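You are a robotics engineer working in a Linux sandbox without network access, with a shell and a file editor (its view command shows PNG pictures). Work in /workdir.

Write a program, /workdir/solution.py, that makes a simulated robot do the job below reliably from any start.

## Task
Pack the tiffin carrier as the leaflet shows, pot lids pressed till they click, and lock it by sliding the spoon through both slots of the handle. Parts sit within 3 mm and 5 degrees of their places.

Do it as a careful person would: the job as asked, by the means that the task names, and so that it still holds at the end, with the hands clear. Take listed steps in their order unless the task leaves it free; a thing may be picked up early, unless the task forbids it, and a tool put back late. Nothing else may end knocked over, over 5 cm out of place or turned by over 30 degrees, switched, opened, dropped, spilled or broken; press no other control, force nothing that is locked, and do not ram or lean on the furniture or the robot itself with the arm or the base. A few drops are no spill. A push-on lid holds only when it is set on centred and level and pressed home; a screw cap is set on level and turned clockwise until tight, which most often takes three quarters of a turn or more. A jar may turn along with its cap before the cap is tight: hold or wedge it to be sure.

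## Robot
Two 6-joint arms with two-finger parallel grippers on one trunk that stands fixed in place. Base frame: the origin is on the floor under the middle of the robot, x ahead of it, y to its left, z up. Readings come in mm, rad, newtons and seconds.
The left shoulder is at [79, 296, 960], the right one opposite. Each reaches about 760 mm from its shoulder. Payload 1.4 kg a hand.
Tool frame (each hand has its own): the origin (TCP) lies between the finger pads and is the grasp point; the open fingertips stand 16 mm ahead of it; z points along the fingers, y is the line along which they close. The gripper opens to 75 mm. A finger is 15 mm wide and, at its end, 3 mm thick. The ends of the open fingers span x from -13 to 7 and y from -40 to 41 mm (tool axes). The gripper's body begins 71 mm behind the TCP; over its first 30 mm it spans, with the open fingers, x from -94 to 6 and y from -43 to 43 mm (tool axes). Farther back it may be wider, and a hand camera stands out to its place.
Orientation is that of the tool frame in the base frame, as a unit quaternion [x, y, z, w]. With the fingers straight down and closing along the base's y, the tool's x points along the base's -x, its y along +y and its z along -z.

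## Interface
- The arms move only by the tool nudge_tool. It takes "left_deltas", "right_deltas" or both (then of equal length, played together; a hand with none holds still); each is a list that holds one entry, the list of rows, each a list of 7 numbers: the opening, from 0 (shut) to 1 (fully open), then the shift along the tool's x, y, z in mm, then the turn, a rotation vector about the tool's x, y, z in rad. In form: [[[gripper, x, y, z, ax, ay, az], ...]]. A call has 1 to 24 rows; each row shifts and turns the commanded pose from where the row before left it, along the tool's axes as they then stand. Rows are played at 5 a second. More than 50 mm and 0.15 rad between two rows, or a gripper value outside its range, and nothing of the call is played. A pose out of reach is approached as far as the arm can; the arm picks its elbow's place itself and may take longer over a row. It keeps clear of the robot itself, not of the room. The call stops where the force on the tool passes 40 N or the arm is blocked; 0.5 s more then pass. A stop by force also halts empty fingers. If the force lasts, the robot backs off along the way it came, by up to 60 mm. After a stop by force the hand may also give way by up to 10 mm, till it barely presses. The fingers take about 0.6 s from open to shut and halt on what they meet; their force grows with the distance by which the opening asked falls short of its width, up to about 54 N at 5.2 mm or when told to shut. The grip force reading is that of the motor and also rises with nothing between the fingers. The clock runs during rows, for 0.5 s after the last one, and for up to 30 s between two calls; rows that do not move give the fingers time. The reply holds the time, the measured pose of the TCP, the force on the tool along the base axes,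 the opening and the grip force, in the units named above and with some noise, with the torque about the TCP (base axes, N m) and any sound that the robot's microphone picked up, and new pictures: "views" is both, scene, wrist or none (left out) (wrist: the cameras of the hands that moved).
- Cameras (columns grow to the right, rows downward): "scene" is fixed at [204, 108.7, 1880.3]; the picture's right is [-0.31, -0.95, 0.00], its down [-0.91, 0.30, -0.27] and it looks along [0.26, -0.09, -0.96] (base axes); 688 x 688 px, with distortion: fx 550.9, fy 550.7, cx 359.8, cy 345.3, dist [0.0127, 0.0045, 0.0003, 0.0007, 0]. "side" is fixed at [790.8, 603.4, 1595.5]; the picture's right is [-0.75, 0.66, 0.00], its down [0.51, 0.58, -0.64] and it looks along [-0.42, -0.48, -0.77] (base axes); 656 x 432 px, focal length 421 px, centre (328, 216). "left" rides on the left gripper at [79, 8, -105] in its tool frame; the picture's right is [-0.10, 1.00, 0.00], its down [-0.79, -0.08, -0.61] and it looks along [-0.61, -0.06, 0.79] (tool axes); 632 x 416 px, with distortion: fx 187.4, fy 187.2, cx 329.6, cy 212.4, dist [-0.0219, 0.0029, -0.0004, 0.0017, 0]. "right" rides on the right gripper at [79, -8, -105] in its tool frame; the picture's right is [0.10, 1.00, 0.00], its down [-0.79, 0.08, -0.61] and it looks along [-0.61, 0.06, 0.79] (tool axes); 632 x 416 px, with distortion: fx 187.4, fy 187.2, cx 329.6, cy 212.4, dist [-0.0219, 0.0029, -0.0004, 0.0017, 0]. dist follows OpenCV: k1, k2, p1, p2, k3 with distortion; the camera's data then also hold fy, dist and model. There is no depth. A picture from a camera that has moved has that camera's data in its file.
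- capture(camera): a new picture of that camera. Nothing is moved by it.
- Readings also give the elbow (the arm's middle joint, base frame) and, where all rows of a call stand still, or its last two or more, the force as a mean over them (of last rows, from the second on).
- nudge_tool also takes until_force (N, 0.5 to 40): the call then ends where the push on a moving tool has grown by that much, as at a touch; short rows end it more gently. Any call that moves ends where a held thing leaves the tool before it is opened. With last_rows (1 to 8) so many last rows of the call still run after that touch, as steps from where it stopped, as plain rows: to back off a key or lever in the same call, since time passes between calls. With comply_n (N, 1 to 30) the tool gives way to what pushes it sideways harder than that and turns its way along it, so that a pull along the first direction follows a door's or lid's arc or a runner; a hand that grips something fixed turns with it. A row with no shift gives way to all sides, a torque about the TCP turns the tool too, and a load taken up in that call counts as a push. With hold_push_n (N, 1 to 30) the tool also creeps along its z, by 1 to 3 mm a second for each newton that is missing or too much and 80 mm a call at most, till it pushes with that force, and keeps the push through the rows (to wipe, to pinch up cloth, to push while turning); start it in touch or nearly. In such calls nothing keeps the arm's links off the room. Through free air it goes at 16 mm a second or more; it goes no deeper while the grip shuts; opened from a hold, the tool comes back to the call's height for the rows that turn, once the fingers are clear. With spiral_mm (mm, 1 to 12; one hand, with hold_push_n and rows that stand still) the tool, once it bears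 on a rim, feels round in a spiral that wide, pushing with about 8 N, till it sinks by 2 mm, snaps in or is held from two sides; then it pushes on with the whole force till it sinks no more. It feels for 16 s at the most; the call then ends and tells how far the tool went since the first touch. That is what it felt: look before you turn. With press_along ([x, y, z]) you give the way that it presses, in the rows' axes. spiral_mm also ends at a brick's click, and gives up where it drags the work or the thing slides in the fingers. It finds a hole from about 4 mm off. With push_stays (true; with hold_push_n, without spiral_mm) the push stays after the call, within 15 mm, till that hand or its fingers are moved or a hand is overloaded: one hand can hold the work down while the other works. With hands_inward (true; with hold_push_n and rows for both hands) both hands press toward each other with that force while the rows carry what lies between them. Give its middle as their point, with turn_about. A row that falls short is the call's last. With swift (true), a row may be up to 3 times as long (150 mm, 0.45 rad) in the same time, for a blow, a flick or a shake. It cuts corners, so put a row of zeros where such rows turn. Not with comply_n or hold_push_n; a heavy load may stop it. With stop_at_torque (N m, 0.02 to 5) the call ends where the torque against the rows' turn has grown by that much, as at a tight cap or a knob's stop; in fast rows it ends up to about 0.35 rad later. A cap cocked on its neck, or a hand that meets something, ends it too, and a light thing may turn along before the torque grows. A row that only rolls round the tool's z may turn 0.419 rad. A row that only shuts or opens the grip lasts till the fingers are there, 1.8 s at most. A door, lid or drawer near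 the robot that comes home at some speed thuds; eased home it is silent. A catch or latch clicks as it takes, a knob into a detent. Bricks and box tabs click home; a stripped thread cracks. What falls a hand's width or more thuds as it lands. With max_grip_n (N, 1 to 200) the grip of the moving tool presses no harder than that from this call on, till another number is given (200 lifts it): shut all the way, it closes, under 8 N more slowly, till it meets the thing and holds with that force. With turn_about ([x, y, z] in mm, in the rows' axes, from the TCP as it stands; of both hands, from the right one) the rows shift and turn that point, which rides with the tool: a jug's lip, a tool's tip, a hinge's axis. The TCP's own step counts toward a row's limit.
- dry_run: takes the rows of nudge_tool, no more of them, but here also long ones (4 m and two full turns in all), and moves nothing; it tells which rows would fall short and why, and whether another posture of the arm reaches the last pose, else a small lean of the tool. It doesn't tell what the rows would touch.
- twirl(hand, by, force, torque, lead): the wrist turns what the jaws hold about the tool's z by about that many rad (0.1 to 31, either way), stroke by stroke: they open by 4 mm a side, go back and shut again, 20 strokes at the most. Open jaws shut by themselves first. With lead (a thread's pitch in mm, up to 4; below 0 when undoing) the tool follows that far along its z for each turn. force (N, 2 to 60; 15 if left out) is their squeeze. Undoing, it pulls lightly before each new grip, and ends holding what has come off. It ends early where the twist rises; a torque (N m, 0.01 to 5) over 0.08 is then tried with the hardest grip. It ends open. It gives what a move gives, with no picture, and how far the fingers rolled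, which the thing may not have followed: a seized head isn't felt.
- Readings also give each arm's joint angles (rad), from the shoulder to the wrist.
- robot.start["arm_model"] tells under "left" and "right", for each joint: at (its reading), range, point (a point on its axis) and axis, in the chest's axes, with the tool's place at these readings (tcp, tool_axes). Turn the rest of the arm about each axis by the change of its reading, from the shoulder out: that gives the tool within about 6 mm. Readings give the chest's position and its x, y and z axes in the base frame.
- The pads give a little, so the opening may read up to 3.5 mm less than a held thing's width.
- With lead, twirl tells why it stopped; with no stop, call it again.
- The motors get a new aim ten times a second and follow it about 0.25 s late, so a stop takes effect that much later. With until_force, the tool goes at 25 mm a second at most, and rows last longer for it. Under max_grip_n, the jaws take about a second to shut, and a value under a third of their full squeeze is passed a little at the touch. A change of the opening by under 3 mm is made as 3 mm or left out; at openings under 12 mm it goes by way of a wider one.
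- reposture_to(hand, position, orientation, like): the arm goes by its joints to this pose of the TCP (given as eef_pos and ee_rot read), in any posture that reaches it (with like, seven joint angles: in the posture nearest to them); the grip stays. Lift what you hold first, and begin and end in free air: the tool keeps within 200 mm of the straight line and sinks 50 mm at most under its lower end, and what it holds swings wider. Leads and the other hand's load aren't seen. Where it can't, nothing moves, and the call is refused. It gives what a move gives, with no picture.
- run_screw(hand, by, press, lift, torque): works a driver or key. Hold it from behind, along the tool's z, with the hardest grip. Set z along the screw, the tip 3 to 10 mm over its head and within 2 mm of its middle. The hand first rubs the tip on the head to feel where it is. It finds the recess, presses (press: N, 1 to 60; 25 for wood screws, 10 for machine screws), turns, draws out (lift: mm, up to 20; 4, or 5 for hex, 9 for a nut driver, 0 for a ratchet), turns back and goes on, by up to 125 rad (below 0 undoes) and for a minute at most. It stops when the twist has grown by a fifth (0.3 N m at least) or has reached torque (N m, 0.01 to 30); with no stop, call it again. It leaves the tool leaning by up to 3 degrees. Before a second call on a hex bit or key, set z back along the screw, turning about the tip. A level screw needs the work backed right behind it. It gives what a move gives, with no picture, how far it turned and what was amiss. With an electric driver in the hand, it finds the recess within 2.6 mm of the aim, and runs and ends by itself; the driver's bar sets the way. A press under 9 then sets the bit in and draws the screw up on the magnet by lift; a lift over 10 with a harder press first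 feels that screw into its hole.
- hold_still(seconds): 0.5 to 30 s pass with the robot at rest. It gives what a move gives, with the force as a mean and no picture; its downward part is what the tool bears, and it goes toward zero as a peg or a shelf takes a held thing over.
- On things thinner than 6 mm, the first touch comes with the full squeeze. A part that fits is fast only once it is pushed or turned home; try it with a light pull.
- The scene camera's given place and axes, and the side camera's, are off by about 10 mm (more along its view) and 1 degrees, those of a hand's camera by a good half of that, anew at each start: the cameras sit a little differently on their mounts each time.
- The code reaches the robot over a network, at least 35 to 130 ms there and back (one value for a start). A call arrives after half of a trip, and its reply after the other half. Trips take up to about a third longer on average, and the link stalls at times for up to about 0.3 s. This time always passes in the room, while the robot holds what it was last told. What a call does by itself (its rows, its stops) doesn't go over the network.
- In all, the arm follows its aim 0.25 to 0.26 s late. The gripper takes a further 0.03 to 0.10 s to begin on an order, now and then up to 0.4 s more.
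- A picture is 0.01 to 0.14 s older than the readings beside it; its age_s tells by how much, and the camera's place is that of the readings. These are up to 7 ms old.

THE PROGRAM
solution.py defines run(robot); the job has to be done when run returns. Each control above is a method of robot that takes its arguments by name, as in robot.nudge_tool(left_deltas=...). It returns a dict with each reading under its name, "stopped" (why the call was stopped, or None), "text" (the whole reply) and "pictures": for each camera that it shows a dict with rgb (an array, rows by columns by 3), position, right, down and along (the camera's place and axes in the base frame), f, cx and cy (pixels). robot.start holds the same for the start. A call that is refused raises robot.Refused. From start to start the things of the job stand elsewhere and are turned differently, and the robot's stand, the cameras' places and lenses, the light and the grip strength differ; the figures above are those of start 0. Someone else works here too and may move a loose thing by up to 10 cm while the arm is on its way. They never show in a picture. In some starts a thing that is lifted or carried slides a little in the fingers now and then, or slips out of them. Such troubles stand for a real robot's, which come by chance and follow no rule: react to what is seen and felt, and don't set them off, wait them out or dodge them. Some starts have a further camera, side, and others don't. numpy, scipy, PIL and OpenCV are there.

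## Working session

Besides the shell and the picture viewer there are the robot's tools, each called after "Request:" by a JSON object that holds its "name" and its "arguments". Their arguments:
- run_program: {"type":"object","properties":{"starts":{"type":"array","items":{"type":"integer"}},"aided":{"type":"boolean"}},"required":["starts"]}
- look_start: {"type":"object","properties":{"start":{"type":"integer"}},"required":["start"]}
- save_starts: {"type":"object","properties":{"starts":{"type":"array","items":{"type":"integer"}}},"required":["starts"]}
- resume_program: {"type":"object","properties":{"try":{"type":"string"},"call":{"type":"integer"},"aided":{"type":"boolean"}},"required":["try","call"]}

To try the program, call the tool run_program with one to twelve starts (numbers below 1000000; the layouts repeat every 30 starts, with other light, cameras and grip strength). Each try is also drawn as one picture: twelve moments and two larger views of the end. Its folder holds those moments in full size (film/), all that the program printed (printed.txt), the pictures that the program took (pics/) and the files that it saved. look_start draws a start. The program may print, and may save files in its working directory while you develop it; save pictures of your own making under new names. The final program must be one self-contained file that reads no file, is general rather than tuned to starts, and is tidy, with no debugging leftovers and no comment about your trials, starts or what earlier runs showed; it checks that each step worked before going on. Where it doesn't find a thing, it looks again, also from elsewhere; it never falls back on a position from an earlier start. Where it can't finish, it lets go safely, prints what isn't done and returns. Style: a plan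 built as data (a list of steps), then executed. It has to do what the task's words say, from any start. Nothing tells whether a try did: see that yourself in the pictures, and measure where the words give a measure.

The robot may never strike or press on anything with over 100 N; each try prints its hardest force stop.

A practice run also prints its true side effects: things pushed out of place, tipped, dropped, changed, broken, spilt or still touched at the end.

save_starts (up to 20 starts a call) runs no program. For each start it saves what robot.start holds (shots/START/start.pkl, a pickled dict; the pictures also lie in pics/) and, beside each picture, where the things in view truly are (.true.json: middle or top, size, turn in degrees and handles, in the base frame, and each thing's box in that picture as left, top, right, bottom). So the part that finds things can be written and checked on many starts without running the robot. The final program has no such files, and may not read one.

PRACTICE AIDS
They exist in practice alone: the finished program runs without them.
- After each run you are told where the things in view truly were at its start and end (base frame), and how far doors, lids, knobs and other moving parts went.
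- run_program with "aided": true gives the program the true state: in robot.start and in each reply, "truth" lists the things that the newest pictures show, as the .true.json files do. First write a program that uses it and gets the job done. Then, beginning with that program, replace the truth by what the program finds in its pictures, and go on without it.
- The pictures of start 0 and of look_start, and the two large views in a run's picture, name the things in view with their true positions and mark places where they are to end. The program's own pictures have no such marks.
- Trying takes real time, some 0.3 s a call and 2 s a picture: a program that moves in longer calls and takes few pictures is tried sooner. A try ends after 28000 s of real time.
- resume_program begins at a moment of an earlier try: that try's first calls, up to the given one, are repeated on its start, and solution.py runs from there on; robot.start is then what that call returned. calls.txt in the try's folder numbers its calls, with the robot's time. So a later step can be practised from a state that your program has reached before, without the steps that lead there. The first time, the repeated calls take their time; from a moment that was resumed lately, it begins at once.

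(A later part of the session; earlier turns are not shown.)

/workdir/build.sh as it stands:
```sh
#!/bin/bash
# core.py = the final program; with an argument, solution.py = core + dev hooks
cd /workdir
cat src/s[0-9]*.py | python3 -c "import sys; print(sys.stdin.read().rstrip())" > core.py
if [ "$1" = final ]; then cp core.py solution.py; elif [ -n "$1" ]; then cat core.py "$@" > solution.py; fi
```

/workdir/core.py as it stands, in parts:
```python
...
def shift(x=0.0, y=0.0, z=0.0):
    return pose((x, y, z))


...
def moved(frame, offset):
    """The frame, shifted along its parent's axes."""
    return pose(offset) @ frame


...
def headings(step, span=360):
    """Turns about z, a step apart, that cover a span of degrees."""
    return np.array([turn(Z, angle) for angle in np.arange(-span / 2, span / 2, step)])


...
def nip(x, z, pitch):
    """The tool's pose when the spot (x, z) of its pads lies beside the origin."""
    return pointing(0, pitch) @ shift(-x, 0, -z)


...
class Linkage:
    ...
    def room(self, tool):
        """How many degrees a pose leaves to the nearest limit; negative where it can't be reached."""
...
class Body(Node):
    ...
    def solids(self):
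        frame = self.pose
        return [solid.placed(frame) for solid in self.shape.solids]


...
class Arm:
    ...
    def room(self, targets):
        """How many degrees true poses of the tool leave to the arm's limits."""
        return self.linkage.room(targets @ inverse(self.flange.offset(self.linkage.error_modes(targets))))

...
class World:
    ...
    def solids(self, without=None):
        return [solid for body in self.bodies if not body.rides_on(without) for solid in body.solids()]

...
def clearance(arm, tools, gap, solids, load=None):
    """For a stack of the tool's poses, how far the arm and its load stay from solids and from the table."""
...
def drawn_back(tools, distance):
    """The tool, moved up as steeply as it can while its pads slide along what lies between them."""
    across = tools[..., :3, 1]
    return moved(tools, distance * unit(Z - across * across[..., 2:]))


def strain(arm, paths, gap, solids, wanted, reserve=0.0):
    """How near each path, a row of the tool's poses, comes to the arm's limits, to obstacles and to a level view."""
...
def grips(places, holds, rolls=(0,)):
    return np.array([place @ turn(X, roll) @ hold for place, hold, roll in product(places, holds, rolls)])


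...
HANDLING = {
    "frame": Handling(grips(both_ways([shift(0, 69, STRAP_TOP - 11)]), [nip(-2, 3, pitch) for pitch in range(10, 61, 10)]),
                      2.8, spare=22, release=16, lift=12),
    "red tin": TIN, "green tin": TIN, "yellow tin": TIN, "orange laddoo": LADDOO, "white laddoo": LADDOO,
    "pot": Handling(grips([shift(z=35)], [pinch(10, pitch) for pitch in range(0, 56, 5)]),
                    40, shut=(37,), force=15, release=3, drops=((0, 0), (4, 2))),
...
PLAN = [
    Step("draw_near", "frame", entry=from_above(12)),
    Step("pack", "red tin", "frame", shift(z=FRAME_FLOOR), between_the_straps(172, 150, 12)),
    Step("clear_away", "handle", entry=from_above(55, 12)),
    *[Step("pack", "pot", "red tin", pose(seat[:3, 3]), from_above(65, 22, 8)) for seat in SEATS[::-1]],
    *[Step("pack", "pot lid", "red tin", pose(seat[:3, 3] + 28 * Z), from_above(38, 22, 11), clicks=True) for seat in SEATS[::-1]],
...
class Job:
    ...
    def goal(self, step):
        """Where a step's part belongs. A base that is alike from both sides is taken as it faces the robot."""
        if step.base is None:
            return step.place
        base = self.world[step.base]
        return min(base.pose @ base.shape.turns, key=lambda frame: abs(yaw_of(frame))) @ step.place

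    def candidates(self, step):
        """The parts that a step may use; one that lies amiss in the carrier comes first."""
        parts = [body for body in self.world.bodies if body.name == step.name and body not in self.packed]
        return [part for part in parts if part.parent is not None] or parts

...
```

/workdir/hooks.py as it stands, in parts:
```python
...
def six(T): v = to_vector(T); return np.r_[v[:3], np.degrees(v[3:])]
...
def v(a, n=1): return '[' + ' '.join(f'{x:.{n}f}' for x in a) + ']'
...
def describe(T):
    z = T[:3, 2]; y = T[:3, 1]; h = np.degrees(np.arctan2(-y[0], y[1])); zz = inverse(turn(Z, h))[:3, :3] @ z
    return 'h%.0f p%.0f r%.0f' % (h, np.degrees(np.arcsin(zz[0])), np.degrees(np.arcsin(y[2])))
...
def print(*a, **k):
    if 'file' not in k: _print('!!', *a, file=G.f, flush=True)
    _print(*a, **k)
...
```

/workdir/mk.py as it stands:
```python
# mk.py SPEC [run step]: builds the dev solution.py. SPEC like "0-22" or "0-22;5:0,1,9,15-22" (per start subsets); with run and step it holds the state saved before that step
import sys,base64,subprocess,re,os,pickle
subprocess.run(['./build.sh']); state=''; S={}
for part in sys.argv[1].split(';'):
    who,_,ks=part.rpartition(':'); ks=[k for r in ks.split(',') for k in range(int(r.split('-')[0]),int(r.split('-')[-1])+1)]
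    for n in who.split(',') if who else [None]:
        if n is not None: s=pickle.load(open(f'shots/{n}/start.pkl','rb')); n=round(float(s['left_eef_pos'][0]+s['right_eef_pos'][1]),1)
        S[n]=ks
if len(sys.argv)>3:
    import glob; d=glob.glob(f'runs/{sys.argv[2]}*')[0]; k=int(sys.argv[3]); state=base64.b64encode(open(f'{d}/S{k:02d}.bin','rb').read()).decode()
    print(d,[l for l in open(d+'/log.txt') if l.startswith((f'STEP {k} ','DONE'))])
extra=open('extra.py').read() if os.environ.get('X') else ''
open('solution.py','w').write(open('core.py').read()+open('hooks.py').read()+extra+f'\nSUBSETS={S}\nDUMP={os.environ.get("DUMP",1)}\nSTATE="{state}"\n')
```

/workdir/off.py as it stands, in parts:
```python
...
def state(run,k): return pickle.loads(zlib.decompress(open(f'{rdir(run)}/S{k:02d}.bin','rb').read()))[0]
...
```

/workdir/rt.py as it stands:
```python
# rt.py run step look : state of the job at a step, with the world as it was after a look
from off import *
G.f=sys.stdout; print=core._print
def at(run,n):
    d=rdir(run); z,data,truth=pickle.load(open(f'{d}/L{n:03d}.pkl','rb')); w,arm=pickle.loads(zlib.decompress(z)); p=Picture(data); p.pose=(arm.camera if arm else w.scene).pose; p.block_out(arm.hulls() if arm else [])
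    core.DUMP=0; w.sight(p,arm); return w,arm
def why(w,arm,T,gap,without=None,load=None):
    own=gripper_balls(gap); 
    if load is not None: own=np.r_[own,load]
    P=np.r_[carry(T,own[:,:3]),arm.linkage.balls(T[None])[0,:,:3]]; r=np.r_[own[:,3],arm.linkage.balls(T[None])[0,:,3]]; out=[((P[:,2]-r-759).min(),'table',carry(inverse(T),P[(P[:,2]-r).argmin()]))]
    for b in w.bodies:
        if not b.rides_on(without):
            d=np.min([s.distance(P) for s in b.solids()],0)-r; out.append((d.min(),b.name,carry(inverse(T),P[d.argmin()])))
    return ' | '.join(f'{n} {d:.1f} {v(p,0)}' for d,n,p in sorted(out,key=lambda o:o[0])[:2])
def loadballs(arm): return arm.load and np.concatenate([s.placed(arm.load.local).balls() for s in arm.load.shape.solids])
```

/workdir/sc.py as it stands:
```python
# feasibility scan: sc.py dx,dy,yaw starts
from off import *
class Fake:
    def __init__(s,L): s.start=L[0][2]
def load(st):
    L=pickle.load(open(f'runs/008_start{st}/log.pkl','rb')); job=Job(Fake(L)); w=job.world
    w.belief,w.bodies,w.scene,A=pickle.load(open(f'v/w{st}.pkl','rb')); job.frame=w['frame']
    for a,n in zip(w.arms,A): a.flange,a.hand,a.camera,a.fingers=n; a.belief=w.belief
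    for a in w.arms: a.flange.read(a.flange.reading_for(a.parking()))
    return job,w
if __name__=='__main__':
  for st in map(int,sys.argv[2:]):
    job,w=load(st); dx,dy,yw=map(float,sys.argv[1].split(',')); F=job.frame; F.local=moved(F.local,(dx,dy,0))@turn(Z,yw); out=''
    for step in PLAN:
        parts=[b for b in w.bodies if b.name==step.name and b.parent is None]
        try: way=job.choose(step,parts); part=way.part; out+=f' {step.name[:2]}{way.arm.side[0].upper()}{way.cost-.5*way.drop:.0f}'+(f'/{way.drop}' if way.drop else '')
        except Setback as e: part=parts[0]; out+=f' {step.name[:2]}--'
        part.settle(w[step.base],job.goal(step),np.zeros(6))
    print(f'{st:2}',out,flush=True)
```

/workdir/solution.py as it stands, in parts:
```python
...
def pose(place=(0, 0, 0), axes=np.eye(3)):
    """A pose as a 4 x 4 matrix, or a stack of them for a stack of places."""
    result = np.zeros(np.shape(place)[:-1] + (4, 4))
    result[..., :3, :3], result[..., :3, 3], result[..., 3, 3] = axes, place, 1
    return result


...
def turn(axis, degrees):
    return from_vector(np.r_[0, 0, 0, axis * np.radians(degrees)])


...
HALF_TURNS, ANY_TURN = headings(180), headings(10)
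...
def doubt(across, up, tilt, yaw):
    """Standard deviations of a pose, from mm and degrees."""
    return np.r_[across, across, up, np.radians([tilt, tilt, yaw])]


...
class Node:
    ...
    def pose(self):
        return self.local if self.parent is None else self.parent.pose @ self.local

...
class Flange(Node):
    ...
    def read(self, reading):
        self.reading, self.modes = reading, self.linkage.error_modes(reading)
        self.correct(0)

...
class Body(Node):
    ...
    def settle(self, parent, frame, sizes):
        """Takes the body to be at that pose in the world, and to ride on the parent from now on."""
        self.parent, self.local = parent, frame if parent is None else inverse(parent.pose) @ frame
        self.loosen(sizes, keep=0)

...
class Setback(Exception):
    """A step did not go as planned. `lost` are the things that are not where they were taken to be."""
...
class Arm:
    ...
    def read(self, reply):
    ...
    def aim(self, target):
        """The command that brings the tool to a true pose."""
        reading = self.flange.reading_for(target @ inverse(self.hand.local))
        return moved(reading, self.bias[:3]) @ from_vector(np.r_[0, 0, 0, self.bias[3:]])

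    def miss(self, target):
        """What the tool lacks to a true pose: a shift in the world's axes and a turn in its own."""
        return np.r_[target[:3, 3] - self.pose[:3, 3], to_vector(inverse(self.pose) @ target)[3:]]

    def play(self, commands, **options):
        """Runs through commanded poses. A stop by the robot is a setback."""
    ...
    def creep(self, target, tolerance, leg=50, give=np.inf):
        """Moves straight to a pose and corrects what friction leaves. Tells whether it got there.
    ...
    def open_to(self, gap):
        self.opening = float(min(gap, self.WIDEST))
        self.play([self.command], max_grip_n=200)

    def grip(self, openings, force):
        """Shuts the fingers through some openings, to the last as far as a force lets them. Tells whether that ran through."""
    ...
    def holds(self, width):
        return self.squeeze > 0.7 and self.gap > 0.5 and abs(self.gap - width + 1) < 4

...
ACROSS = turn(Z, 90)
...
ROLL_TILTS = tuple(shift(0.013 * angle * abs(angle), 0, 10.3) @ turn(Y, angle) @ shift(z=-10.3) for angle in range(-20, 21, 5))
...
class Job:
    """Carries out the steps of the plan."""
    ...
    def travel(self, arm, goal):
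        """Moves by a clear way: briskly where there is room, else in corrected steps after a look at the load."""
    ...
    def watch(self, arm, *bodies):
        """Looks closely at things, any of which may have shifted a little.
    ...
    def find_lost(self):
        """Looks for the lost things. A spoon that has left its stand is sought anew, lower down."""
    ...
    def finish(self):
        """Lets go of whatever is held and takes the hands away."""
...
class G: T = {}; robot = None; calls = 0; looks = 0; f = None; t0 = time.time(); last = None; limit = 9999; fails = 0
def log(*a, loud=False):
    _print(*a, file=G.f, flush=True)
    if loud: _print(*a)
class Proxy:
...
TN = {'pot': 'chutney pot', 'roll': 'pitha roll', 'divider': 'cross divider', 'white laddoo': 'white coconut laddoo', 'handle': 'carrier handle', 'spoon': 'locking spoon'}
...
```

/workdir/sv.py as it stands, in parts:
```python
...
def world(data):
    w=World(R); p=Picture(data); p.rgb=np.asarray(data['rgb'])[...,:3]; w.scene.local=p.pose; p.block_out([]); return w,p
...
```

```bash
cd /workdir && export OMP_NUM_THREADS=1 && cat > t9.py <<'E'
from sc3 import *
from rt import why
H0=HANDLING['orange laddoo']
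def table(job,k,arm,drops=(17,20,23,27,32)):
    w=job.world; step=PLAN[k]; goal=job.goal(step); part=job.candidates(step)[0]; S=w.solids(part)
    for a in 0,5,7,10:
        g=grips([shift(z=17.3)],[nip(3.5,13.5,p) for p in range(-10,61,5)],sorted({-a,a})); out=''
        for d in drops:
            low=moved(goal@headings(5)[:,None]@g,d*Z)
            c=strain(arm,np.stack([low,drawn_back(low,30),moved(low,(65-d)*Z)],2),40,S,2)
            if np.isfinite(c.min()):
                T=low.reshape(-1,4,4)[c.argmin()]; out+=f' | d{d} c{c.min():.0f} {describe(T)} {arm.room(T[None])[0]:.0f}/{clearance(arm,T[None],40,S)[0]:.1f}'
            else: out+=' | --'
        print('  ',arm.side[0],out)
for run in sys.argv[1:]:
    run,k=run.split(':'); k=int(k); job=state(run,k); print(run,v(six(job.frame.pose),0))
    for arm in job.world.arms[::-1]: table(job,k,arm)
E
timeout 570 python3 t9.py 037_start160:13 037_start151:13 037_start150:13 037_start154:13 037_start159:13
```

```text
037_start160 [554 67 759 -0 0 -16]
   r  | d17 c54 h-31 p51 r0 13/-3.1 | d20 c30 h-31 p51 r0 12/-1.7 | d23 c19 h-31 p56 r0 16/0.3 | d27 c13 h-31 p56 r0 15/2.6 | d32 c12 h-31 p56 r0 15/4.0
   r  | d17 c33 h-31 p56 r-5 8/-1.1 | d20 c22 h-26 p56 r-5 16/-0.3 | d23 c15 h-26 p56 r-5 16/1.4 | d27 c12 h-26 p56 r-5 16/3.1 | d32 c11 h-21 p56 r-5 24/4.0
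   r  | d17 c28 h-26 p51 r-7 8/-1.1 | d20 c18 h-26 p56 r-7 13/0.7 | d23 c14 h-26 p56 r-7 13/2.3 | d27 c12 h-21 p56 r-7 21/3.0 | d32 c11 h-21 p51 r-7 14/1.2
   r  | d17 c17 h-16 p46 r-10 11/-0.4 | d20 c12 h-16 p46 r-10 11/0.7 | d23 c8 h-16 p51 r-10 18/2.2 | d27 c7 h-16 p51 r-10 17/3.1 | d32 c7 h-16 p51 r-10 17/3.5
   l  | d17 c10 h-51 p51 r1 50/0.8 | d20 c8 h-81 p45 r1 16/1.1 | d23 c5 h-81 p45 r1 16/2.6 | d27 c3 h-81 p45 r1 15/4.5 | d32 c3 h-81 p45 r1 15/4.5
   l  | d17 c7 h-86 p40 r6 14/1.5 | d20 c5 h-86 p45 r6 19/2.3 | d23 c3 h-86 p45 r6 19/3.6 | d27 c2 h-81 p45 r6 23/5.8 | d32 c2 h-81 p45 r6 23/8.6
   l  | d17 c5 h-86 p40 r8 17/1.7 | d20 c4 h-86 p40 r8 17/3.0 | d23 c3 h-86 p40 r8 17/3.9 | d27 c2 h-81 p45 r8 27/6.5 | d32 c1 h-81 p45 r8 26/8.7
   l  | d17 c4 h-86 p40 r11 23/2.1 | d20 c3 h-91 p45 r11 23/3.5 | d23 c2 h-91 p45 r11 22/5.3 | d27 c1 h-86 p40 r11 21/6.0 | d32 c1 h-81 p40 r11 24/7.9
037_start151 [555 -39 759 -0 0 163]
   r  | d17 c15 h137 p-9 r0 11/-0.4 | d20 c9 h137 p-9 r0 11/0.7 | d23 c7 h142 p-9 r0 5/1.7 | d27 c3 h137 p-9 r0 11/4.4 | d32 c3 h137 p-9 r0 11/5.1
   r  | d17 c9 h132 p-4 r-5 14/0.3 | d20 c9 h132 p-9 r-5 16/0.4 | d23 c3 h132 p-9 r-5 16/2.6 | d27 c2 h132 p-9 r-5 16/4.1 | d32 c1 h132 p-9 r-5 16/4.8
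   r  | d17 c10 h127 p-9 r-7 21/0.1 | d20 c7 h132 p-4 r-7 14/0.7 | d23 c3 h127 p-4 r-7 19/2.9 | d27 c2 h127 p-9 r-7 20/4.2 | d32 c1 h127 p-9 r-7 19/5.3
   r  | d17 c9 h117 p1 r-9 21/0.3 | d20 c5 h87 p10 r-9 16/1.8 | d23 c2 h122 p-9 r-9 23/3.2 | d27 c1 h117 p-9 r-9 18/5.1 | d32 c1 h122 p-9 r-9 21/5.3
   l  | d17 c13 h-53 p49 r-0 23/-0.2 | d20 c10 h-48 p49 r-0 24/0.5 | d23 c7 h-43 p49 r-0 25/1.6 | d27 c4 h-53 p49 r-0 22/3.4 | d32 c3 h-63 p49 r-1 16/6.1
   l  | d17 c14 h-63 p49 r4 22/-0.3 | d20 c11 h-73 p49 r4 16/0.6 | d23 c8 h-63 p49 r4 21/1.3 | d27 c3 h-68 p49 r4 18/5.0 | d32 c3 h-68 p49 r4 18/6.7
   l  | d17 c13 h-33 p49 r-7 27/-0.0 | d20 c10 h-78 p49 r6 14/1.0 | d23 c6 h-63 p49 r6 23/1.9 | d27 c3 h-68 p49 r6 20/5.5 | d32 c3 h-68 p49 r6 20/6.3
   l  | d17 c11 h-63 p44 r9 17/0.1 | d20 c8 h-83 p49 r9 14/1.7 | d23 c4 h-68 p44 r9 15/2.9 | d27 c3 h-73 p49 r9 20/5.5 | d32 c3 h-33 p44 r-10 15/5.0
037_start150 [503 62 759 -0 0 -18]
   r  | d17 c78 h-33 p54 r0 9/-3.9 | d20 c33 h-33 p54 r0 9/-1.8 | d23 c17 h-33 p54 r0 9/0.3 | d27 c9 h-28 p54 r0 17/1.5 | d32 c8 h-28 p54 r0 17/2.1
   r  | d17 c38 h-28 p54 r-5 10/-2.3 | d20 c19 h-28 p54 r-5 9/-0.3 | d23 c13 h-28 p54 r-5 9/1.4 | d27 c10 h-28 p54 r-5 9/3.1 | d32 c5 h-23 p54 r-5 17/4.1
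   r  | d17 c38 h-23 p54 r-7 16/-2.5 | d20 c17 h-23 p54 r-7 15/-0.5 | d23 c11 h-23 p54 r-7 15/0.9 | d27 c7 h-23 p54 r-7 14/2.9 | d32 c6 h-23 p54 r-7 14/4.4
   r  | d17 c36 h-18 p49 r-9 14/-2.4 | d20 c15 h-13 p49 r-9 21/-0.6 | d23 c9 h-18 p49 r-9 13/1.2 | d27 c6 h-18 p54 r-9 19/3.1 | d32 c5 h-13 p54 r-9 26/4.1
   l  | d17 c12 h-53 p49 r0 55/0.0 | d20 c6 h-93 p44 r-0 31/1.5 | d23 c3 h-93 p44 r-0 31/2.9 | d27 c2 h-93 p44 r-0 30/4.7 | d32 c1 h-88 p44 r-0 35/5.7
   l  | d17 c5 h-98 p39 r4 32/1.4 | d20 c3 h-98 p39 r4 31/3.0 | d23 c2 h-93 p39 r5 36/3.6 | d27 c1 h-93 p39 r5 36/6.1 | d32 c1 h-93 p39 r5 35/7.5
   l  | d17 c5 h-93 p39 r7 41/1.5 | d20 c3 h-93 p39 r7 40/2.9 | d23 c2 h-93 p39 r7 40/3.9 | d27 c1 h-93 p39 r7 39/6.6 | d32 c0 h-93 p39 r7 39/8.5
   l  | d17 c5 h-88 p39 r10 44/1.3 | d20 c3 h-88 p39 r10 44/2.3 | d23 c2 h-93 p44 r10 36/4.4 | d27 c1 h-88 p44 r10 39/7.5 | d32 c1 h77 p6 r-9 14/7.3
037_start154 [523 -83 759 0 0 165]
   r  | d17 c7 h120 p-6 r-1 22/0.8 | d20 c3 h80 p10 r-1 26/2.7 | d23 c2 h80 p10 r-1 25/3.4 | d27 c1 h75 p10 r-1 25/6.3 | d32 c0 h120 p-11 r-1 23/7.8
   r  | d17 c5 h85 p10 r-6 36/1.5 | d20 c3 h85 p10 r-6 36/2.2 | d23 c1 h85 p10 r-6 35/4.1 | d27 c0 h115 p-1 r-6 25/6.3 | d32 c0 h115 p-11 r-6 29/8.1
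   r  | d17 c5 h120 p-1 r-8 20/1.3 | d20 c3 h90 p10 r-8 39/2.1 | d23 c1 h85 p10 r-8 38/3.8 | d27 c0 h110 p-1 r-8 30/6.9 | d32 c0 h115 p-11 r-8 29/8.0
   r  | d17 c5 h120 p-6 r-11 22/1.3 | d20 c3 h90 p10 r-11 44/2.7 | d23 c1 h105 p5 r-11 33/4.6 | d27 c0 h110 p-6 r-11 32/7.0 | d32 c0 h110 p-11 r-11 34/8.6
   l  | d17 c10 h-50 p51 r1 38/1.0 | d20 c8 h-80 p45 r1 14/1.2 | d23 c5 h-80 p45 r1 14/2.8 | d27 c4 h-80 p45 r1 14/4.6 | d32 c4 h-80 p45 r1 13/4.8
   l  | d17 c8 h-85 p45 r6 17/1.2 | d20 c5 h-85 p45 r6 17/2.5 | d23 c4 h-85 p45 r6 16/3.8 | d27 c2 h-80 p45 r6 19/6.0 | d32 c2 h-80 p45 r6 19/8.9
   l  | d17 c6 h-85 p45 r8 20/1.9 | d20 c4 h-90 p45 r8 16/3.5 | d23 c3 h-85 p45 r8 19/4.1 | d27 c2 h-80 p45 r8 22/6.7 | d32 c2 h-80 p45 r8 21/8.8
   l  | d17 c5 h-85 p40 r11 16/2.0 | d20 c3 h-85 p45 r11 23/3.4 | d23 c2 h-85 p45 r11 23/4.8 | d27 c2 h-85 p45 r11 22/8.0 | d32 c1 h-80 p40 r11 16/8.0
037_start159 [554 -25 759 0 0 166]
   r  | d17 c30 h-39 p55 r-1 10/-1.3 | d20 c18 h-39 p55 r-1 10/0.4 | d23 c13 h-34 p55 r-1 19/1.0 | d27 c9 h-34 p50 r-1 14/1.5 | d32 c5 h-34 p50 r-1 13/3.9
   r  | d17 c20 h-34 p55 r-6 10/-0.2 | d20 c14 h-34 p55 r-6 10/1.6 | d23 c10 h-29 p55 r-6 19/2.0 | d27 c7 h-29 p50 r-6 13/2.5 | d32 c6 h-29 p50 r-6 12/4.2
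   r  | d17 c13 h-29 p50 r-8 11/0.6 | d20 c7 h-24 p50 r-8 18/1.6 | d23 c6 h-24 p50 r-8 18/2.6 | d27 c5 h-24 p50 r-8 17/2.8 | d32 c4 h-24 p50 r-8 17/4.2
   r  | d17 c14 h-14 p40 r-11 12/-0.0 | d20 c8 h-19 p45 r-11 13/1.4 | d23 c4 h-14 p45 r-11 19/2.8 | d27 c3 h-14 p45 r-11 19/3.2 | d32 c3 h-14 p45 r-11 18/3.3
   l  | d17 c11 h-49 p51 r-1 43/1.0 | d20 c9 h-74 p46 r-1 17/1.0 | d23 c6 h-69 p46 r-1 21/2.0 | d27 c4 h-74 p46 r-1 16/4.0 | d32 c4 h-74 p46 r-1 16/4.4
   l  | d17 c10 h-84 p46 r5 15/0.9 | d20 c6 h-84 p46 r5 15/2.3 | d23 c5 h-79 p46 r4 19/3.1 | d27 c3 h-79 p46 r4 19/5.7 | d32 c3 h-79 p46 r4 18/8.2
   l  | d17 c7 h-79 p41 r6 16/1.4 | d20 c5 h-79 p41 r6 15/2.5 | d23 c4 h-84 p46 r7 18/4.0 | d27 c3 h-79 p46 r6 22/6.3 | d32 c2 h-79 p46 r6 21/7.9
   l  | d17 c5 h-84 p41 r10 17/2.2 | d20 c4 h-84 p41 r10 17/3.3 | d23 c3 h-79 p41 r9 20/4.0 | d27 c2 h-79 p41 r9 19/5.5 | d32 c2 h-79 p41 r9 18/7.2
```

```bash
cd /workdir && export OMP_NUM_THREADS=1 && grep -h "WAY roll\|TRUE roll" runs/037*/log.txt runs/034*/log.txt | sed 's/from.*pick/pick/; s/est.*//' | paste - - | cut -c1-170 | head -44; cp extra.py extra037.py; cat > extra.py <<'E'

def run(robot):
    G.robot = robot; G.f = open('log.txt', 'w'); import collections
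    job = Job(Proxy()); job.find_lost(); w = job.world; arm = w.arms[1]; R = collections.defaultdict(list)
    def tr(name, near):
        t = min([t for t in G.last['truth'] if t['name'] == TN.get(name, name)], key=lambda t: np.linalg.norm(t['centre'] - near)); return np.r_[t['centre'], t['yaw'], t['tilt']].astype(float)
    def series(parts, cases, height, home_of):
        H = HANDLING[parts[0].name]; part = None
        for k, (label, g, tilt, drop, rel) in enumerate(cases):
            try:
                if part is None:
                    if not parts: return
                    part = parts.pop(0); home = home_of(part, g); part.settle(None, home, doubt(2, .3, .3, 2))
                    job.travel(arm, drawn_back(home @ g, 55)); arm.open_to(H.width + H.spare); job.watch(arm, part)
                    arm.creep(drawn_back(part.pose @ g, 55), 2.5); job.watch(arm, part); home = part.pose.copy()
                    t0 = t = tr(part.name, home[:3, 3] + height * Z); arm.creep(drawn_back(home @ g, 20), 2)
                place = moved(home, np.r_[t[:2] - t0[:2], 0])
                if part.name == 'roll': place = place @ turn(Z, (t[3] - t0[3] + 90) % 180 - 90)
                arm.opening = H.width + H.spare; target = place @ g
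                arm.play([arm.aim(drawn_back(target, 15))] + [arm.aim(drawn_back(target, 5)), arm.aim(target)], max_grip_n=200); m = arm.miss(target)
                if np.linalg.norm(m[:3]) > 1.5: arm.creep(target, 1.2); m = arm.miss(target)
                if not any(arm.grip(H.shut, H.force) and arm.holds(H.width) for _ in range(3)): raise Setback('missed')
                up = moved(home @ tilt @ g, drop * Z); arm.play([arm.aim(moved(target, drop * Z)), arm.aim(up), arm.aim(up)])
                pre = tr(part.name, t[:3]); arm.open_to(max(H.width, arm.gap + 1) + rel); t = tr(part.name, t[:3]); d = t[:2] - pre[:2]; yaw = (t[3] - pre[3] + 90) % 180 - 90
                log('D', label, 'miss', v(m[:3]), 'pre', pre, 'post', t)
                R[label].append('T%d' % t[4] if t[4] > 4 else ('%d' % round(np.hypot(*d))) + ('y%d' % abs(yaw) if part.name == 'roll' else ''))
                if t[4] > 4: raise Setback('tumbled')
            except Setback as e:
                log('X', label, e); part = None
                try: arm.open_to(H.width + H.spare); arm.creep(drawn_back(arm.pose, 55), 6)
                except Setback: pass
        arm.creep(drawn_back(arm.pose, 45), 6)
    def lg(slant, x=3.5, z=13.5): return shift(z=17.3) @ turn(X, slant) @ nip(x, z, 45)
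    I = np.eye(4); lads = sorted([b for b in w.bodies if 'laddoo' in b.name], key=lambda b: b.pose[0, 3])
    cases = [('r0d27', lg(0), I, 27, 3), ('r0d32', lg(0), I, 32, 3), ('r5d23', lg(-5), I, 23, 3)] * 8
    cases += [('r10d20', lg(-10), I, 20, 3), ('r10tip', lg(-10, 4.5, 14.5), I, 20, 3), ('r10wide', lg(-10), I, 20, 11)] * 8
    series(lads, cases, 17.3, lambda part, g: pose(part.pose[:3, 3]) @ turn(Z, -10))
    def rg(y): return shift(0, y, 10.3) @ ACROSS @ nip(2.5, 13, 40)
    rolls = sorted([b for b in w.bodies if b.name == 'roll'], key=lambda b: b.pose[0, 3])
    cases = [('t5y0', rg(0), ROLL_TILTS[3], 12, 4), ('t10y0', rg(0), ROLL_TILTS[2], 8, 4), ('t5y12', rg(12), ROLL_TILTS[3], 12, 4), ('t10y12', rg(12), ROLL_TILTS[2], 8, 4)] * 4
    series(rolls, cases, 10.3, lambda part, g: min(part.pose @ HALF_TURNS, key=lambda f: -arm.room((f @ g)[None])[0]))
    for k, r in R.items(): log(k, ' '.join(r), loud=True)
    job.way = None; job.finish()
E
X=1 DUMP=0 python3 mk.py 0-22 && python3 -c "import ast;ast.parse(open('solution.py').read())"
```

```text
 WAY roll right cost 11.8 drop 8 pick h90 p40 r0 put h72 p40 r-10 grip [-0.  -0.4 21.9]	  TRUE roll [33.8 -0.6 36.0] yaw 3 tilt 1 basetilt 1 
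 WAY roll right cost 6.9 drop 8 pick h90 p40 r-0 put h72 p41 r1 grip [-0.  -0.4 21.9]	  TRUE roll [-0.6 -1.3 36.0] yaw 1 tilt 1 basetilt 1 
 WAY roll right cost 9.9 drop 21 pick h90 p40 r-0 put h72 p41 r1 grip [-0.   5.6 21.9]	  TRUE roll [-35.1 -1.9 36.0] yaw 1 tilt 1 basetilt 1 
 WAY roll right cost 11.1 drop 12 pick h-89 p40 r0 put h73 p41 r-5 grip [-0.   5.6 21.9]	  TRUE roll [35.1 -1.8 36.0] yaw 5 tilt 54 basetilt 1 
 WAY roll right cost 6.1 drop 8 pick h-90 p40 r-0 put h73 p41 r1 grip [-0.   5.6 21.9]	  TRUE roll [-0.7 -1.2 36.0] yaw -1 tilt 1 basetilt 1 
 WAY roll right cost 8.0 drop 12 pick h-90 p30 r0 put h73 p31 r1 grip [-0.   7.7 22.8]	  TRUE roll [-34.9 -2.3 36.0] yaw 0 tilt 1 basetilt 1 
 WAY roll right cost 18.1 drop 8 pick h-89 p45 r-0 put h75 p44 r-15 grip [-0.   4.6 21.3]	  TRUE roll [32.3 -0.7 36.0] yaw -2 tilt 1 basetilt 1 
 WAY roll right cost 12.6 drop 8 pick h-89 p45 r0 put h75 p44 r-4 grip [-0.   4.6 21.3]	  TRUE roll [1.0 0.3 36.0] yaw -1 tilt 1 basetilt 1 
 WAY roll right cost 14.5 drop 21 pick h-89 p45 r-0 put h75 p45 r1 grip [-0.   4.6 21.3]	  TRUE roll [-34.2 0.2 36.0] yaw -1 tilt 1 basetilt 1 
 WAY roll right cost 7.8 drop 8 pick h-90 p30 r0 put h75 p30 r-6 grip [-0.   7.7 22.8]	  TRUE roll [33.9 0.8 37.0] yaw 4 tilt 1 basetilt 1 
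 WAY roll right cost 4.4 drop 8 pick h-90 p25 r0 put h75 p25 r-1 grip [ -0.  -15.2  23.1]	  TRUE roll [33.9 0.8 37.0] yaw 4 tilt 1 basetilt 1 
 WAY roll right cost 6.0 drop 8 pick h-90 p15 r0 put h75 p15 r-1 grip [-0.  -0.9 23.5]	  TRUE roll [0.3 -1.0 36.0] yaw 0 tilt 1 basetilt 1 
 WAY roll right cost 15.7 drop 8 pick h-89 p45 r0 put h76 p44 r-10 grip [-0.   4.6 21.3]	  TRUE roll [33.0 0.6 36.0] yaw 0 tilt 1 basetilt 1 
 WAY roll right cost 9.7 drop 8 pick h-89 p45 r0 put h76 p44 r-5 grip [-0.   4.6 21.3]	  TRUE roll [-1.0 -0.3 36.0] yaw 1 tilt 1 basetilt 1 
 WAY roll right cost 10.6 drop 21 pick h-89 p40 r0 put h76 p39 r0 grip [-0.   5.6 21.9]	  TRUE roll [-35.6 -2.3 36.0] yaw 1 tilt 1 basetilt 1 
 WAY roll right cost 16.6 drop 8 pick h-89 p45 r-0 put h74 p45 r-11 grip [-0.   4.6 21.3]	  TRUE roll [34.2 0.4 37.0] yaw 4 tilt 1 basetilt 1 
 WAY roll right cost 10.9 drop 8 pick h-89 p45 r0 put h74 p45 r-1 grip [-0.   4.6 21.3]	  TRUE roll [1.0 0.3 36.0] yaw -1 tilt 1 basetilt 1 
 WAY roll right cost 11.4 drop 16 pick h-89 p40 r-0 put h74 p40 r-1 grip [-0.   5.6 21.9]	  TRUE roll [-35.7 1.2 36.0] yaw 0 tilt 1 basetilt 1 
 WAY roll right cost 9.7 drop 8 pick h-91 p35 r0 put h71 p35 r-6 grip [-0.   6.6 22.4]	  TRUE roll [34.5 0.7 37.0] yaw 1 tilt 1 basetilt 1 
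 WAY roll right cost 5.2 drop 8 pick h-91 p35 r0 put h71 p35 r-1 grip [-0.  -5.4 22.4]	  TRUE roll [-1.3 0.6 36.0] yaw 1 tilt 1 basetilt 1 
 WAY roll right cost 6.9 drop 12 pick h-91 p30 r0 put h71 p30 r-1 grip [-0.   7.7 22.8]	  TRUE roll [-35.1 1.2 36.0] yaw 0 tilt 1 basetilt 1 
 WAY roll right cost 13.7 drop 8 pick h90 p40 r-10 put h74 p40 r-11 grip [-2.   5.6 21.7]	  TRUE roll [36.7 -1.6 36.0] yaw 2 tilt 1 basetilt 1 
 WAY roll right cost 7.9 drop 8 pick h90 p40 r0 put h75 p40 r-1 grip [-0.  -0.4 21.9]	  TRUE roll [-0.3 1.0 36.0] yaw 0 tilt 1 basetilt 1 
 WAY roll right cost 9.7 drop 16 pick h90 p35 r0 put h75 p36 r-1 grip [-0.   6.6 22.4]	  TRUE roll [-33.7 -1.8 36.0] yaw 0 tilt 1 basetilt 1 
 WAY roll right cost 11.3 drop 12 pick h-90 p40 r-5 put h67 p40 r-6 grip [-1.   5.6 21.8]	  TRUE roll [30.9 -1.0 37.0] yaw 0 tilt 1 basetilt 1 
 WAY roll right cost 5.6 drop 8 pick h-90 p35 r-0 put h67 p35 r-1 grip [-0.  -5.4 22.4]	  TRUE roll [0.4 -0.9 36.0] yaw -1 tilt 1 basetilt 1 
 WAY roll right cost 7.4 drop 12 pick h-90 p30 r-0 put h67 p30 r-1 grip [-0.   7.7 22.8]	 WAY roll right cost 7.9 drop 12 pick h-90 p30 r-0 put h67 p30 r-1 grip [-0.   7.
  TRUE roll [-33.6 -0.1 36.0] yaw 0 tilt 1 basetilt 1 	 WAY roll right cost 8.2 drop 8 pick h-90 p30 r-5 put h90 p31 r-5 grip [-1.1  7.7 22.8]
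  TRUE roll [32.0 -2.0 36.0] yaw 1 tilt 1 basetilt 1 	 WAY roll right cost 4.4 drop 8 pick h-90 p30 r0 put h90 p31 r0 grip [-0.  -4.3 22.8]
  TRUE roll [-1.0 0.0 36.0] yaw 0 tilt 1 basetilt 1 	 WAY roll right cost 6.0 drop 8 pick h-90 p15 r-0 put h90 p16 r0 grip [-0.  -0.9 23.5]
  TRUE roll [-35.0 -1.0 36.0] yaw 0 tilt 1 basetilt 1 	 WAY roll right cost 17.9 drop 12 pick h-90 p45 r-10 put h73 p45 r-11 grip [-1.9  4.6 21.1]
 WAY roll right cost 19.3 drop 8 pick h-90 p45 r-10 put h73 p45 r-11 grip [-1.9  4.6 21.1]	  TRUE roll [34.8 -1.5 37.0] yaw -2 tilt 1 basetilt 1 
 WAY roll right cost 10.4 drop 8 pick h-90 p45 r-5 put h73 p45 r-6 grip [-1.   4.6 21.2]	 WAY roll right cost 11.9 drop 8 pick h-90 p45 r-5 put h73 p45 r-6 grip [-1.   4.
 WAY roll right cost 10.6 drop 8 pick h-90 p45 r-5 put h73 p45 r-6 grip [-1.   4.6 21.2]	 WAY roll right cost 14.2 drop 12 pick h-90 p40 r-10 put h73 p40 r-11 grip [-2.  
  TRUE roll [34.8 -1.5 37.0] yaw -2 tilt 1 basetilt 1 	 WAY roll right cost 12.1 drop 16 pick h-90 p40 r-0 put h73 p40 r-1 grip [-0.   5.6 21.9]
  TRUE roll [-33.2 -0.2 36.0] yaw -1 tilt 1 basetilt 1 	 WAY roll right cost 11.3 drop 12 pick h-91 p40 r-5 put h68 p39 r-5 grip [-1.   5.6 21.8]
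  TRUE roll [35.1 0.6 36.0] yaw 0 tilt 1 basetilt 1 	 WAY roll right cost 5.6 drop 8 pick h-91 p40 r-0 put h68 p39 r0 grip [-0.  -0.4 21.9]
  TRUE roll [0.9 0.4 36.0] yaw 0 tilt 1 basetilt 1 	 WAY roll right cost 7.4 drop 12 pick h-92 p30 r0 put h68 p29 r0 grip [-0.   7.7 22.8]
  TRUE roll [-33.8 -1.2 36.0] yaw 1 tilt 1 basetilt 1 	 WAY roll right cost 8.3 drop 16 pick h-90 p35 r-0 put h76 p34 r-1 grip [-0.   6.6 22.4]
  TRUE roll [33.7 0.0 36.0] yaw -1 tilt 1 basetilt 1 	 WAY roll right cost 4.3 drop 8 pick h-91 p30 r-0 put h77 p29 r-0 grip [ -0.  -10.3  22.8]
  TRUE roll [0.2 -1.0 36.0] yaw -1 tilt 1 basetilt 1 	 WAY roll right cost 6.4 drop 12 pick h-91 p25 r0 put h77 p25 r-0 grip [-0.   2.8 23.1]
  TRUE roll [-34.5 -1.2 36.0] yaw -1 tilt 1 basetilt 1 	 WAY roll right cost 12.2 drop 8 pick h-89 p40 r-10 put h75 p40 r-9 grip [-2.   5.6 21.7]
  TRUE roll [31.0 0.0 36.0] yaw -1 tilt 1 basetilt 1 	 WAY roll right cost 6.7 drop 8 pick h-89 p40 r-0 put h75 p40 r1 grip [-0.  -0.4 21.9]
  TRUE roll [0.0 0.0 36.0] yaw -1 tilt 1 basetilt 1 	 WAY roll right cost 8.4 drop 16 pick h-89 p35 r-0 put h75 p35 r1 grip [-0.   6.6 22.4]
```

```bash
cd /workdir && ls && cat extra.py | head -150 && tail -5 solution.py
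```

```text
a1.py
a2.py
build.sh
c1.txt
c2.txt
cal.json
cal.pkl
cal.py
cal2.py
cal3.py
calshapes.py
cams.pkl
cmp.py
core.py
core_new.py
crop.py
cs.py
dev.py
e.py
e1.py
e2.py
e3.py
e4.py
e40.py
e41.py
e5.py
e6.py
e7.py
ed.py
explib.py
extra.py
extra035.py
extra036.py
extra037.py
fit0.py
fp.py
fs.py
fs2.py
fs3.py
g1.pkl
g1.py
geo.py
gr.py
hd.py
hooks.py
kin.py
lad.py
lad2.py
lad3.py
lad_looks.pkl
lad_prof.pkl
lagstat.py
lg.py
m1.py
m2.py
m3.py
mk.py
mont.py
off.py
ov.py
ov2.py
params.json
pics
reg.pkl
rel.py
rt.py
runs
rw.py
ry.py
sc.py
sc2.py
sc3.py
sc4.py
shots
sl.py
solution.py
sp.py
spn.py
src
src_old1
src_old10
src_old2
src_old3
src_old4
src_old5
src_old6
src_old7
src_old8
src_old9
start0
sv.py
sv2.py
t.py
t1.py
t2.py
t3.py
t4.py
t5.py
t6.py
t7.py
t8.py
t9.py
thr.py
tilt.py
tl.py
tp.py
tr.py
ts.py
tsv.py
tt.py
tw.py
v
why.py
wt.py
x_dry.py
x_k.py

def run(robot):
    G.robot = robot; G.f = open('log.txt', 'w'); import collections
    job = Job(Proxy()); job.find_lost(); w = job.world; arm = w.arms[1]; R = collections.defaultdict(list)
    def tr(name, near):
        t = min([t for t in G.last['truth'] if t['name'] == TN.get(name, name)], key=lambda t: np.linalg.norm(t['centre'] - near)); return np.r_[t['centre'], t['yaw'], t['tilt']].astype(float)
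    def series(parts, cases, height, home_of):
        H = HANDLING[parts[0].name]; part = None
        for k, (label, g, tilt, drop, rel) in enumerate(cases):
            try:
                if part is None:
                    if not parts: return
                    part = parts.pop(0); home = home_of(part, g); part.settle(None, home, doubt(2, .3, .3, 2))
                    job.travel(arm, drawn_back(home @ g, 55)); arm.open_to(H.width + H.spare); job.watch(arm, part)
                    arm.creep(drawn_back(part.pose @ g, 55), 2.5); job.watch(arm, part); home = part.pose.copy()
                    t0 = t = tr(part.name, home[:3, 3] + height * Z); arm.creep(drawn_back(home @ g, 20), 2)
                place = moved(home, np.r_[t[:2] - t0[:2], 0])
                if part.name == 'roll': place = place @ turn(Z, (t[3] - t0[3] + 90) % 180 - 90)
                arm.opening = H.width + H.spare; target = place @ g
                arm.play([arm.aim(drawn_back(target, 15))] + [arm.aim(drawn_back(target, 5)), arm.aim(target)], max_grip_n=200); m = arm.miss(target)
                if np.linalg.norm(m[:3]) > 1.5: arm.creep(target, 1.2); m = arm.miss(target)
                if not any(arm.grip(H.shut, H.force) and arm.holds(H.width) for _ in range(3)): raise Setback('missed')
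                up = moved(home @ tilt @ g, drop * Z); arm.play([arm.aim(moved(target, drop * Z)), arm.aim(up), arm.aim(up)])
                pre = tr(part.name, t[:3]); arm.open_to(max(H.width, arm.gap + 1) + rel); t = tr(part.name, t[:3]); d = t[:2] - pre[:2]; yaw = (t[3] - pre[3] + 90) % 180 - 90
                log('D', label, 'miss', v(m[:3]), 'pre', pre, 'post', t)
                R[label].append('T%d' % t[4] if t[4] > 4 else ('%d' % round(np.hypot(*d))) + ('y%d' % abs(yaw) if part.name == 'roll' else ''))
                if t[4] > 4: raise Setback('tumbled')
            except Setback as e:
                log('X', label, e); part = None
                try: arm.open_to(H.width + H.spare); arm.creep(drawn_back(arm.pose, 55), 6)
                except Setback: pass
        arm.creep(drawn_back(arm.pose, 45), 6)
    def lg(slant, x=3.5, z=13.5): return shift(z=17.3) @ turn(X, slant) @ nip(x, z, 45)
    I = np.eye(4); lads = sorted([b for b in w.bodies if 'laddoo' in b.name], key=lambda b: b.pose[0, 3])
    cases = [('r0d27', lg(0), I, 27, 3), ('r0d32', lg(0), I, 32, 3), ('r5d23', lg(-5), I, 23, 3)] * 8
    cases += [('r10d20', lg(-10), I, 20, 3), ('r10tip', lg(-10, 4.5, 14.5), I, 20, 3), ('r10wide', lg(-10), I, 20, 11)] * 8
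    series(lads, cases, 17.3, lambda part, g: pose(part.pose[:3, 3]) @ turn(Z, -10))
    def rg(y): return shift(0, y, 10.3) @ ACROSS @ nip(2.5, 13, 40)
    rolls = sorted([b for b in w.bodies if b.name == 'roll'], key=lambda b: b.pose[0, 3])
    cases = [('t5y0', rg(0), ROLL_TILTS[3], 12, 4), ('t10y0', rg(0), ROLL_TILTS[2], 8, 4), ('t5y12', rg(12), ROLL_TILTS[3], 12, 4), ('t10y12', rg(12), ROLL_TILTS[2], 8, 4)] * 4
    series(rolls, cases, 10.3, lambda part, g: min(part.pose @ HALF_TURNS, key=lambda f: -arm.room((f @ g)[None])[0]))
    for k, r in R.items(): log(k, ' '.join(r), loud=True)
    job.way = None; job.finish()
    job.way = None; job.finish()

SUBSETS={None: [0, 1, 2, 3, 4, 5, 6, 7, 8, 9, 10, 11, 12, 13, 14, 15, 16, 17, 18, 19, 20, 21, 22]}
DUMP=0
STATE=""
```

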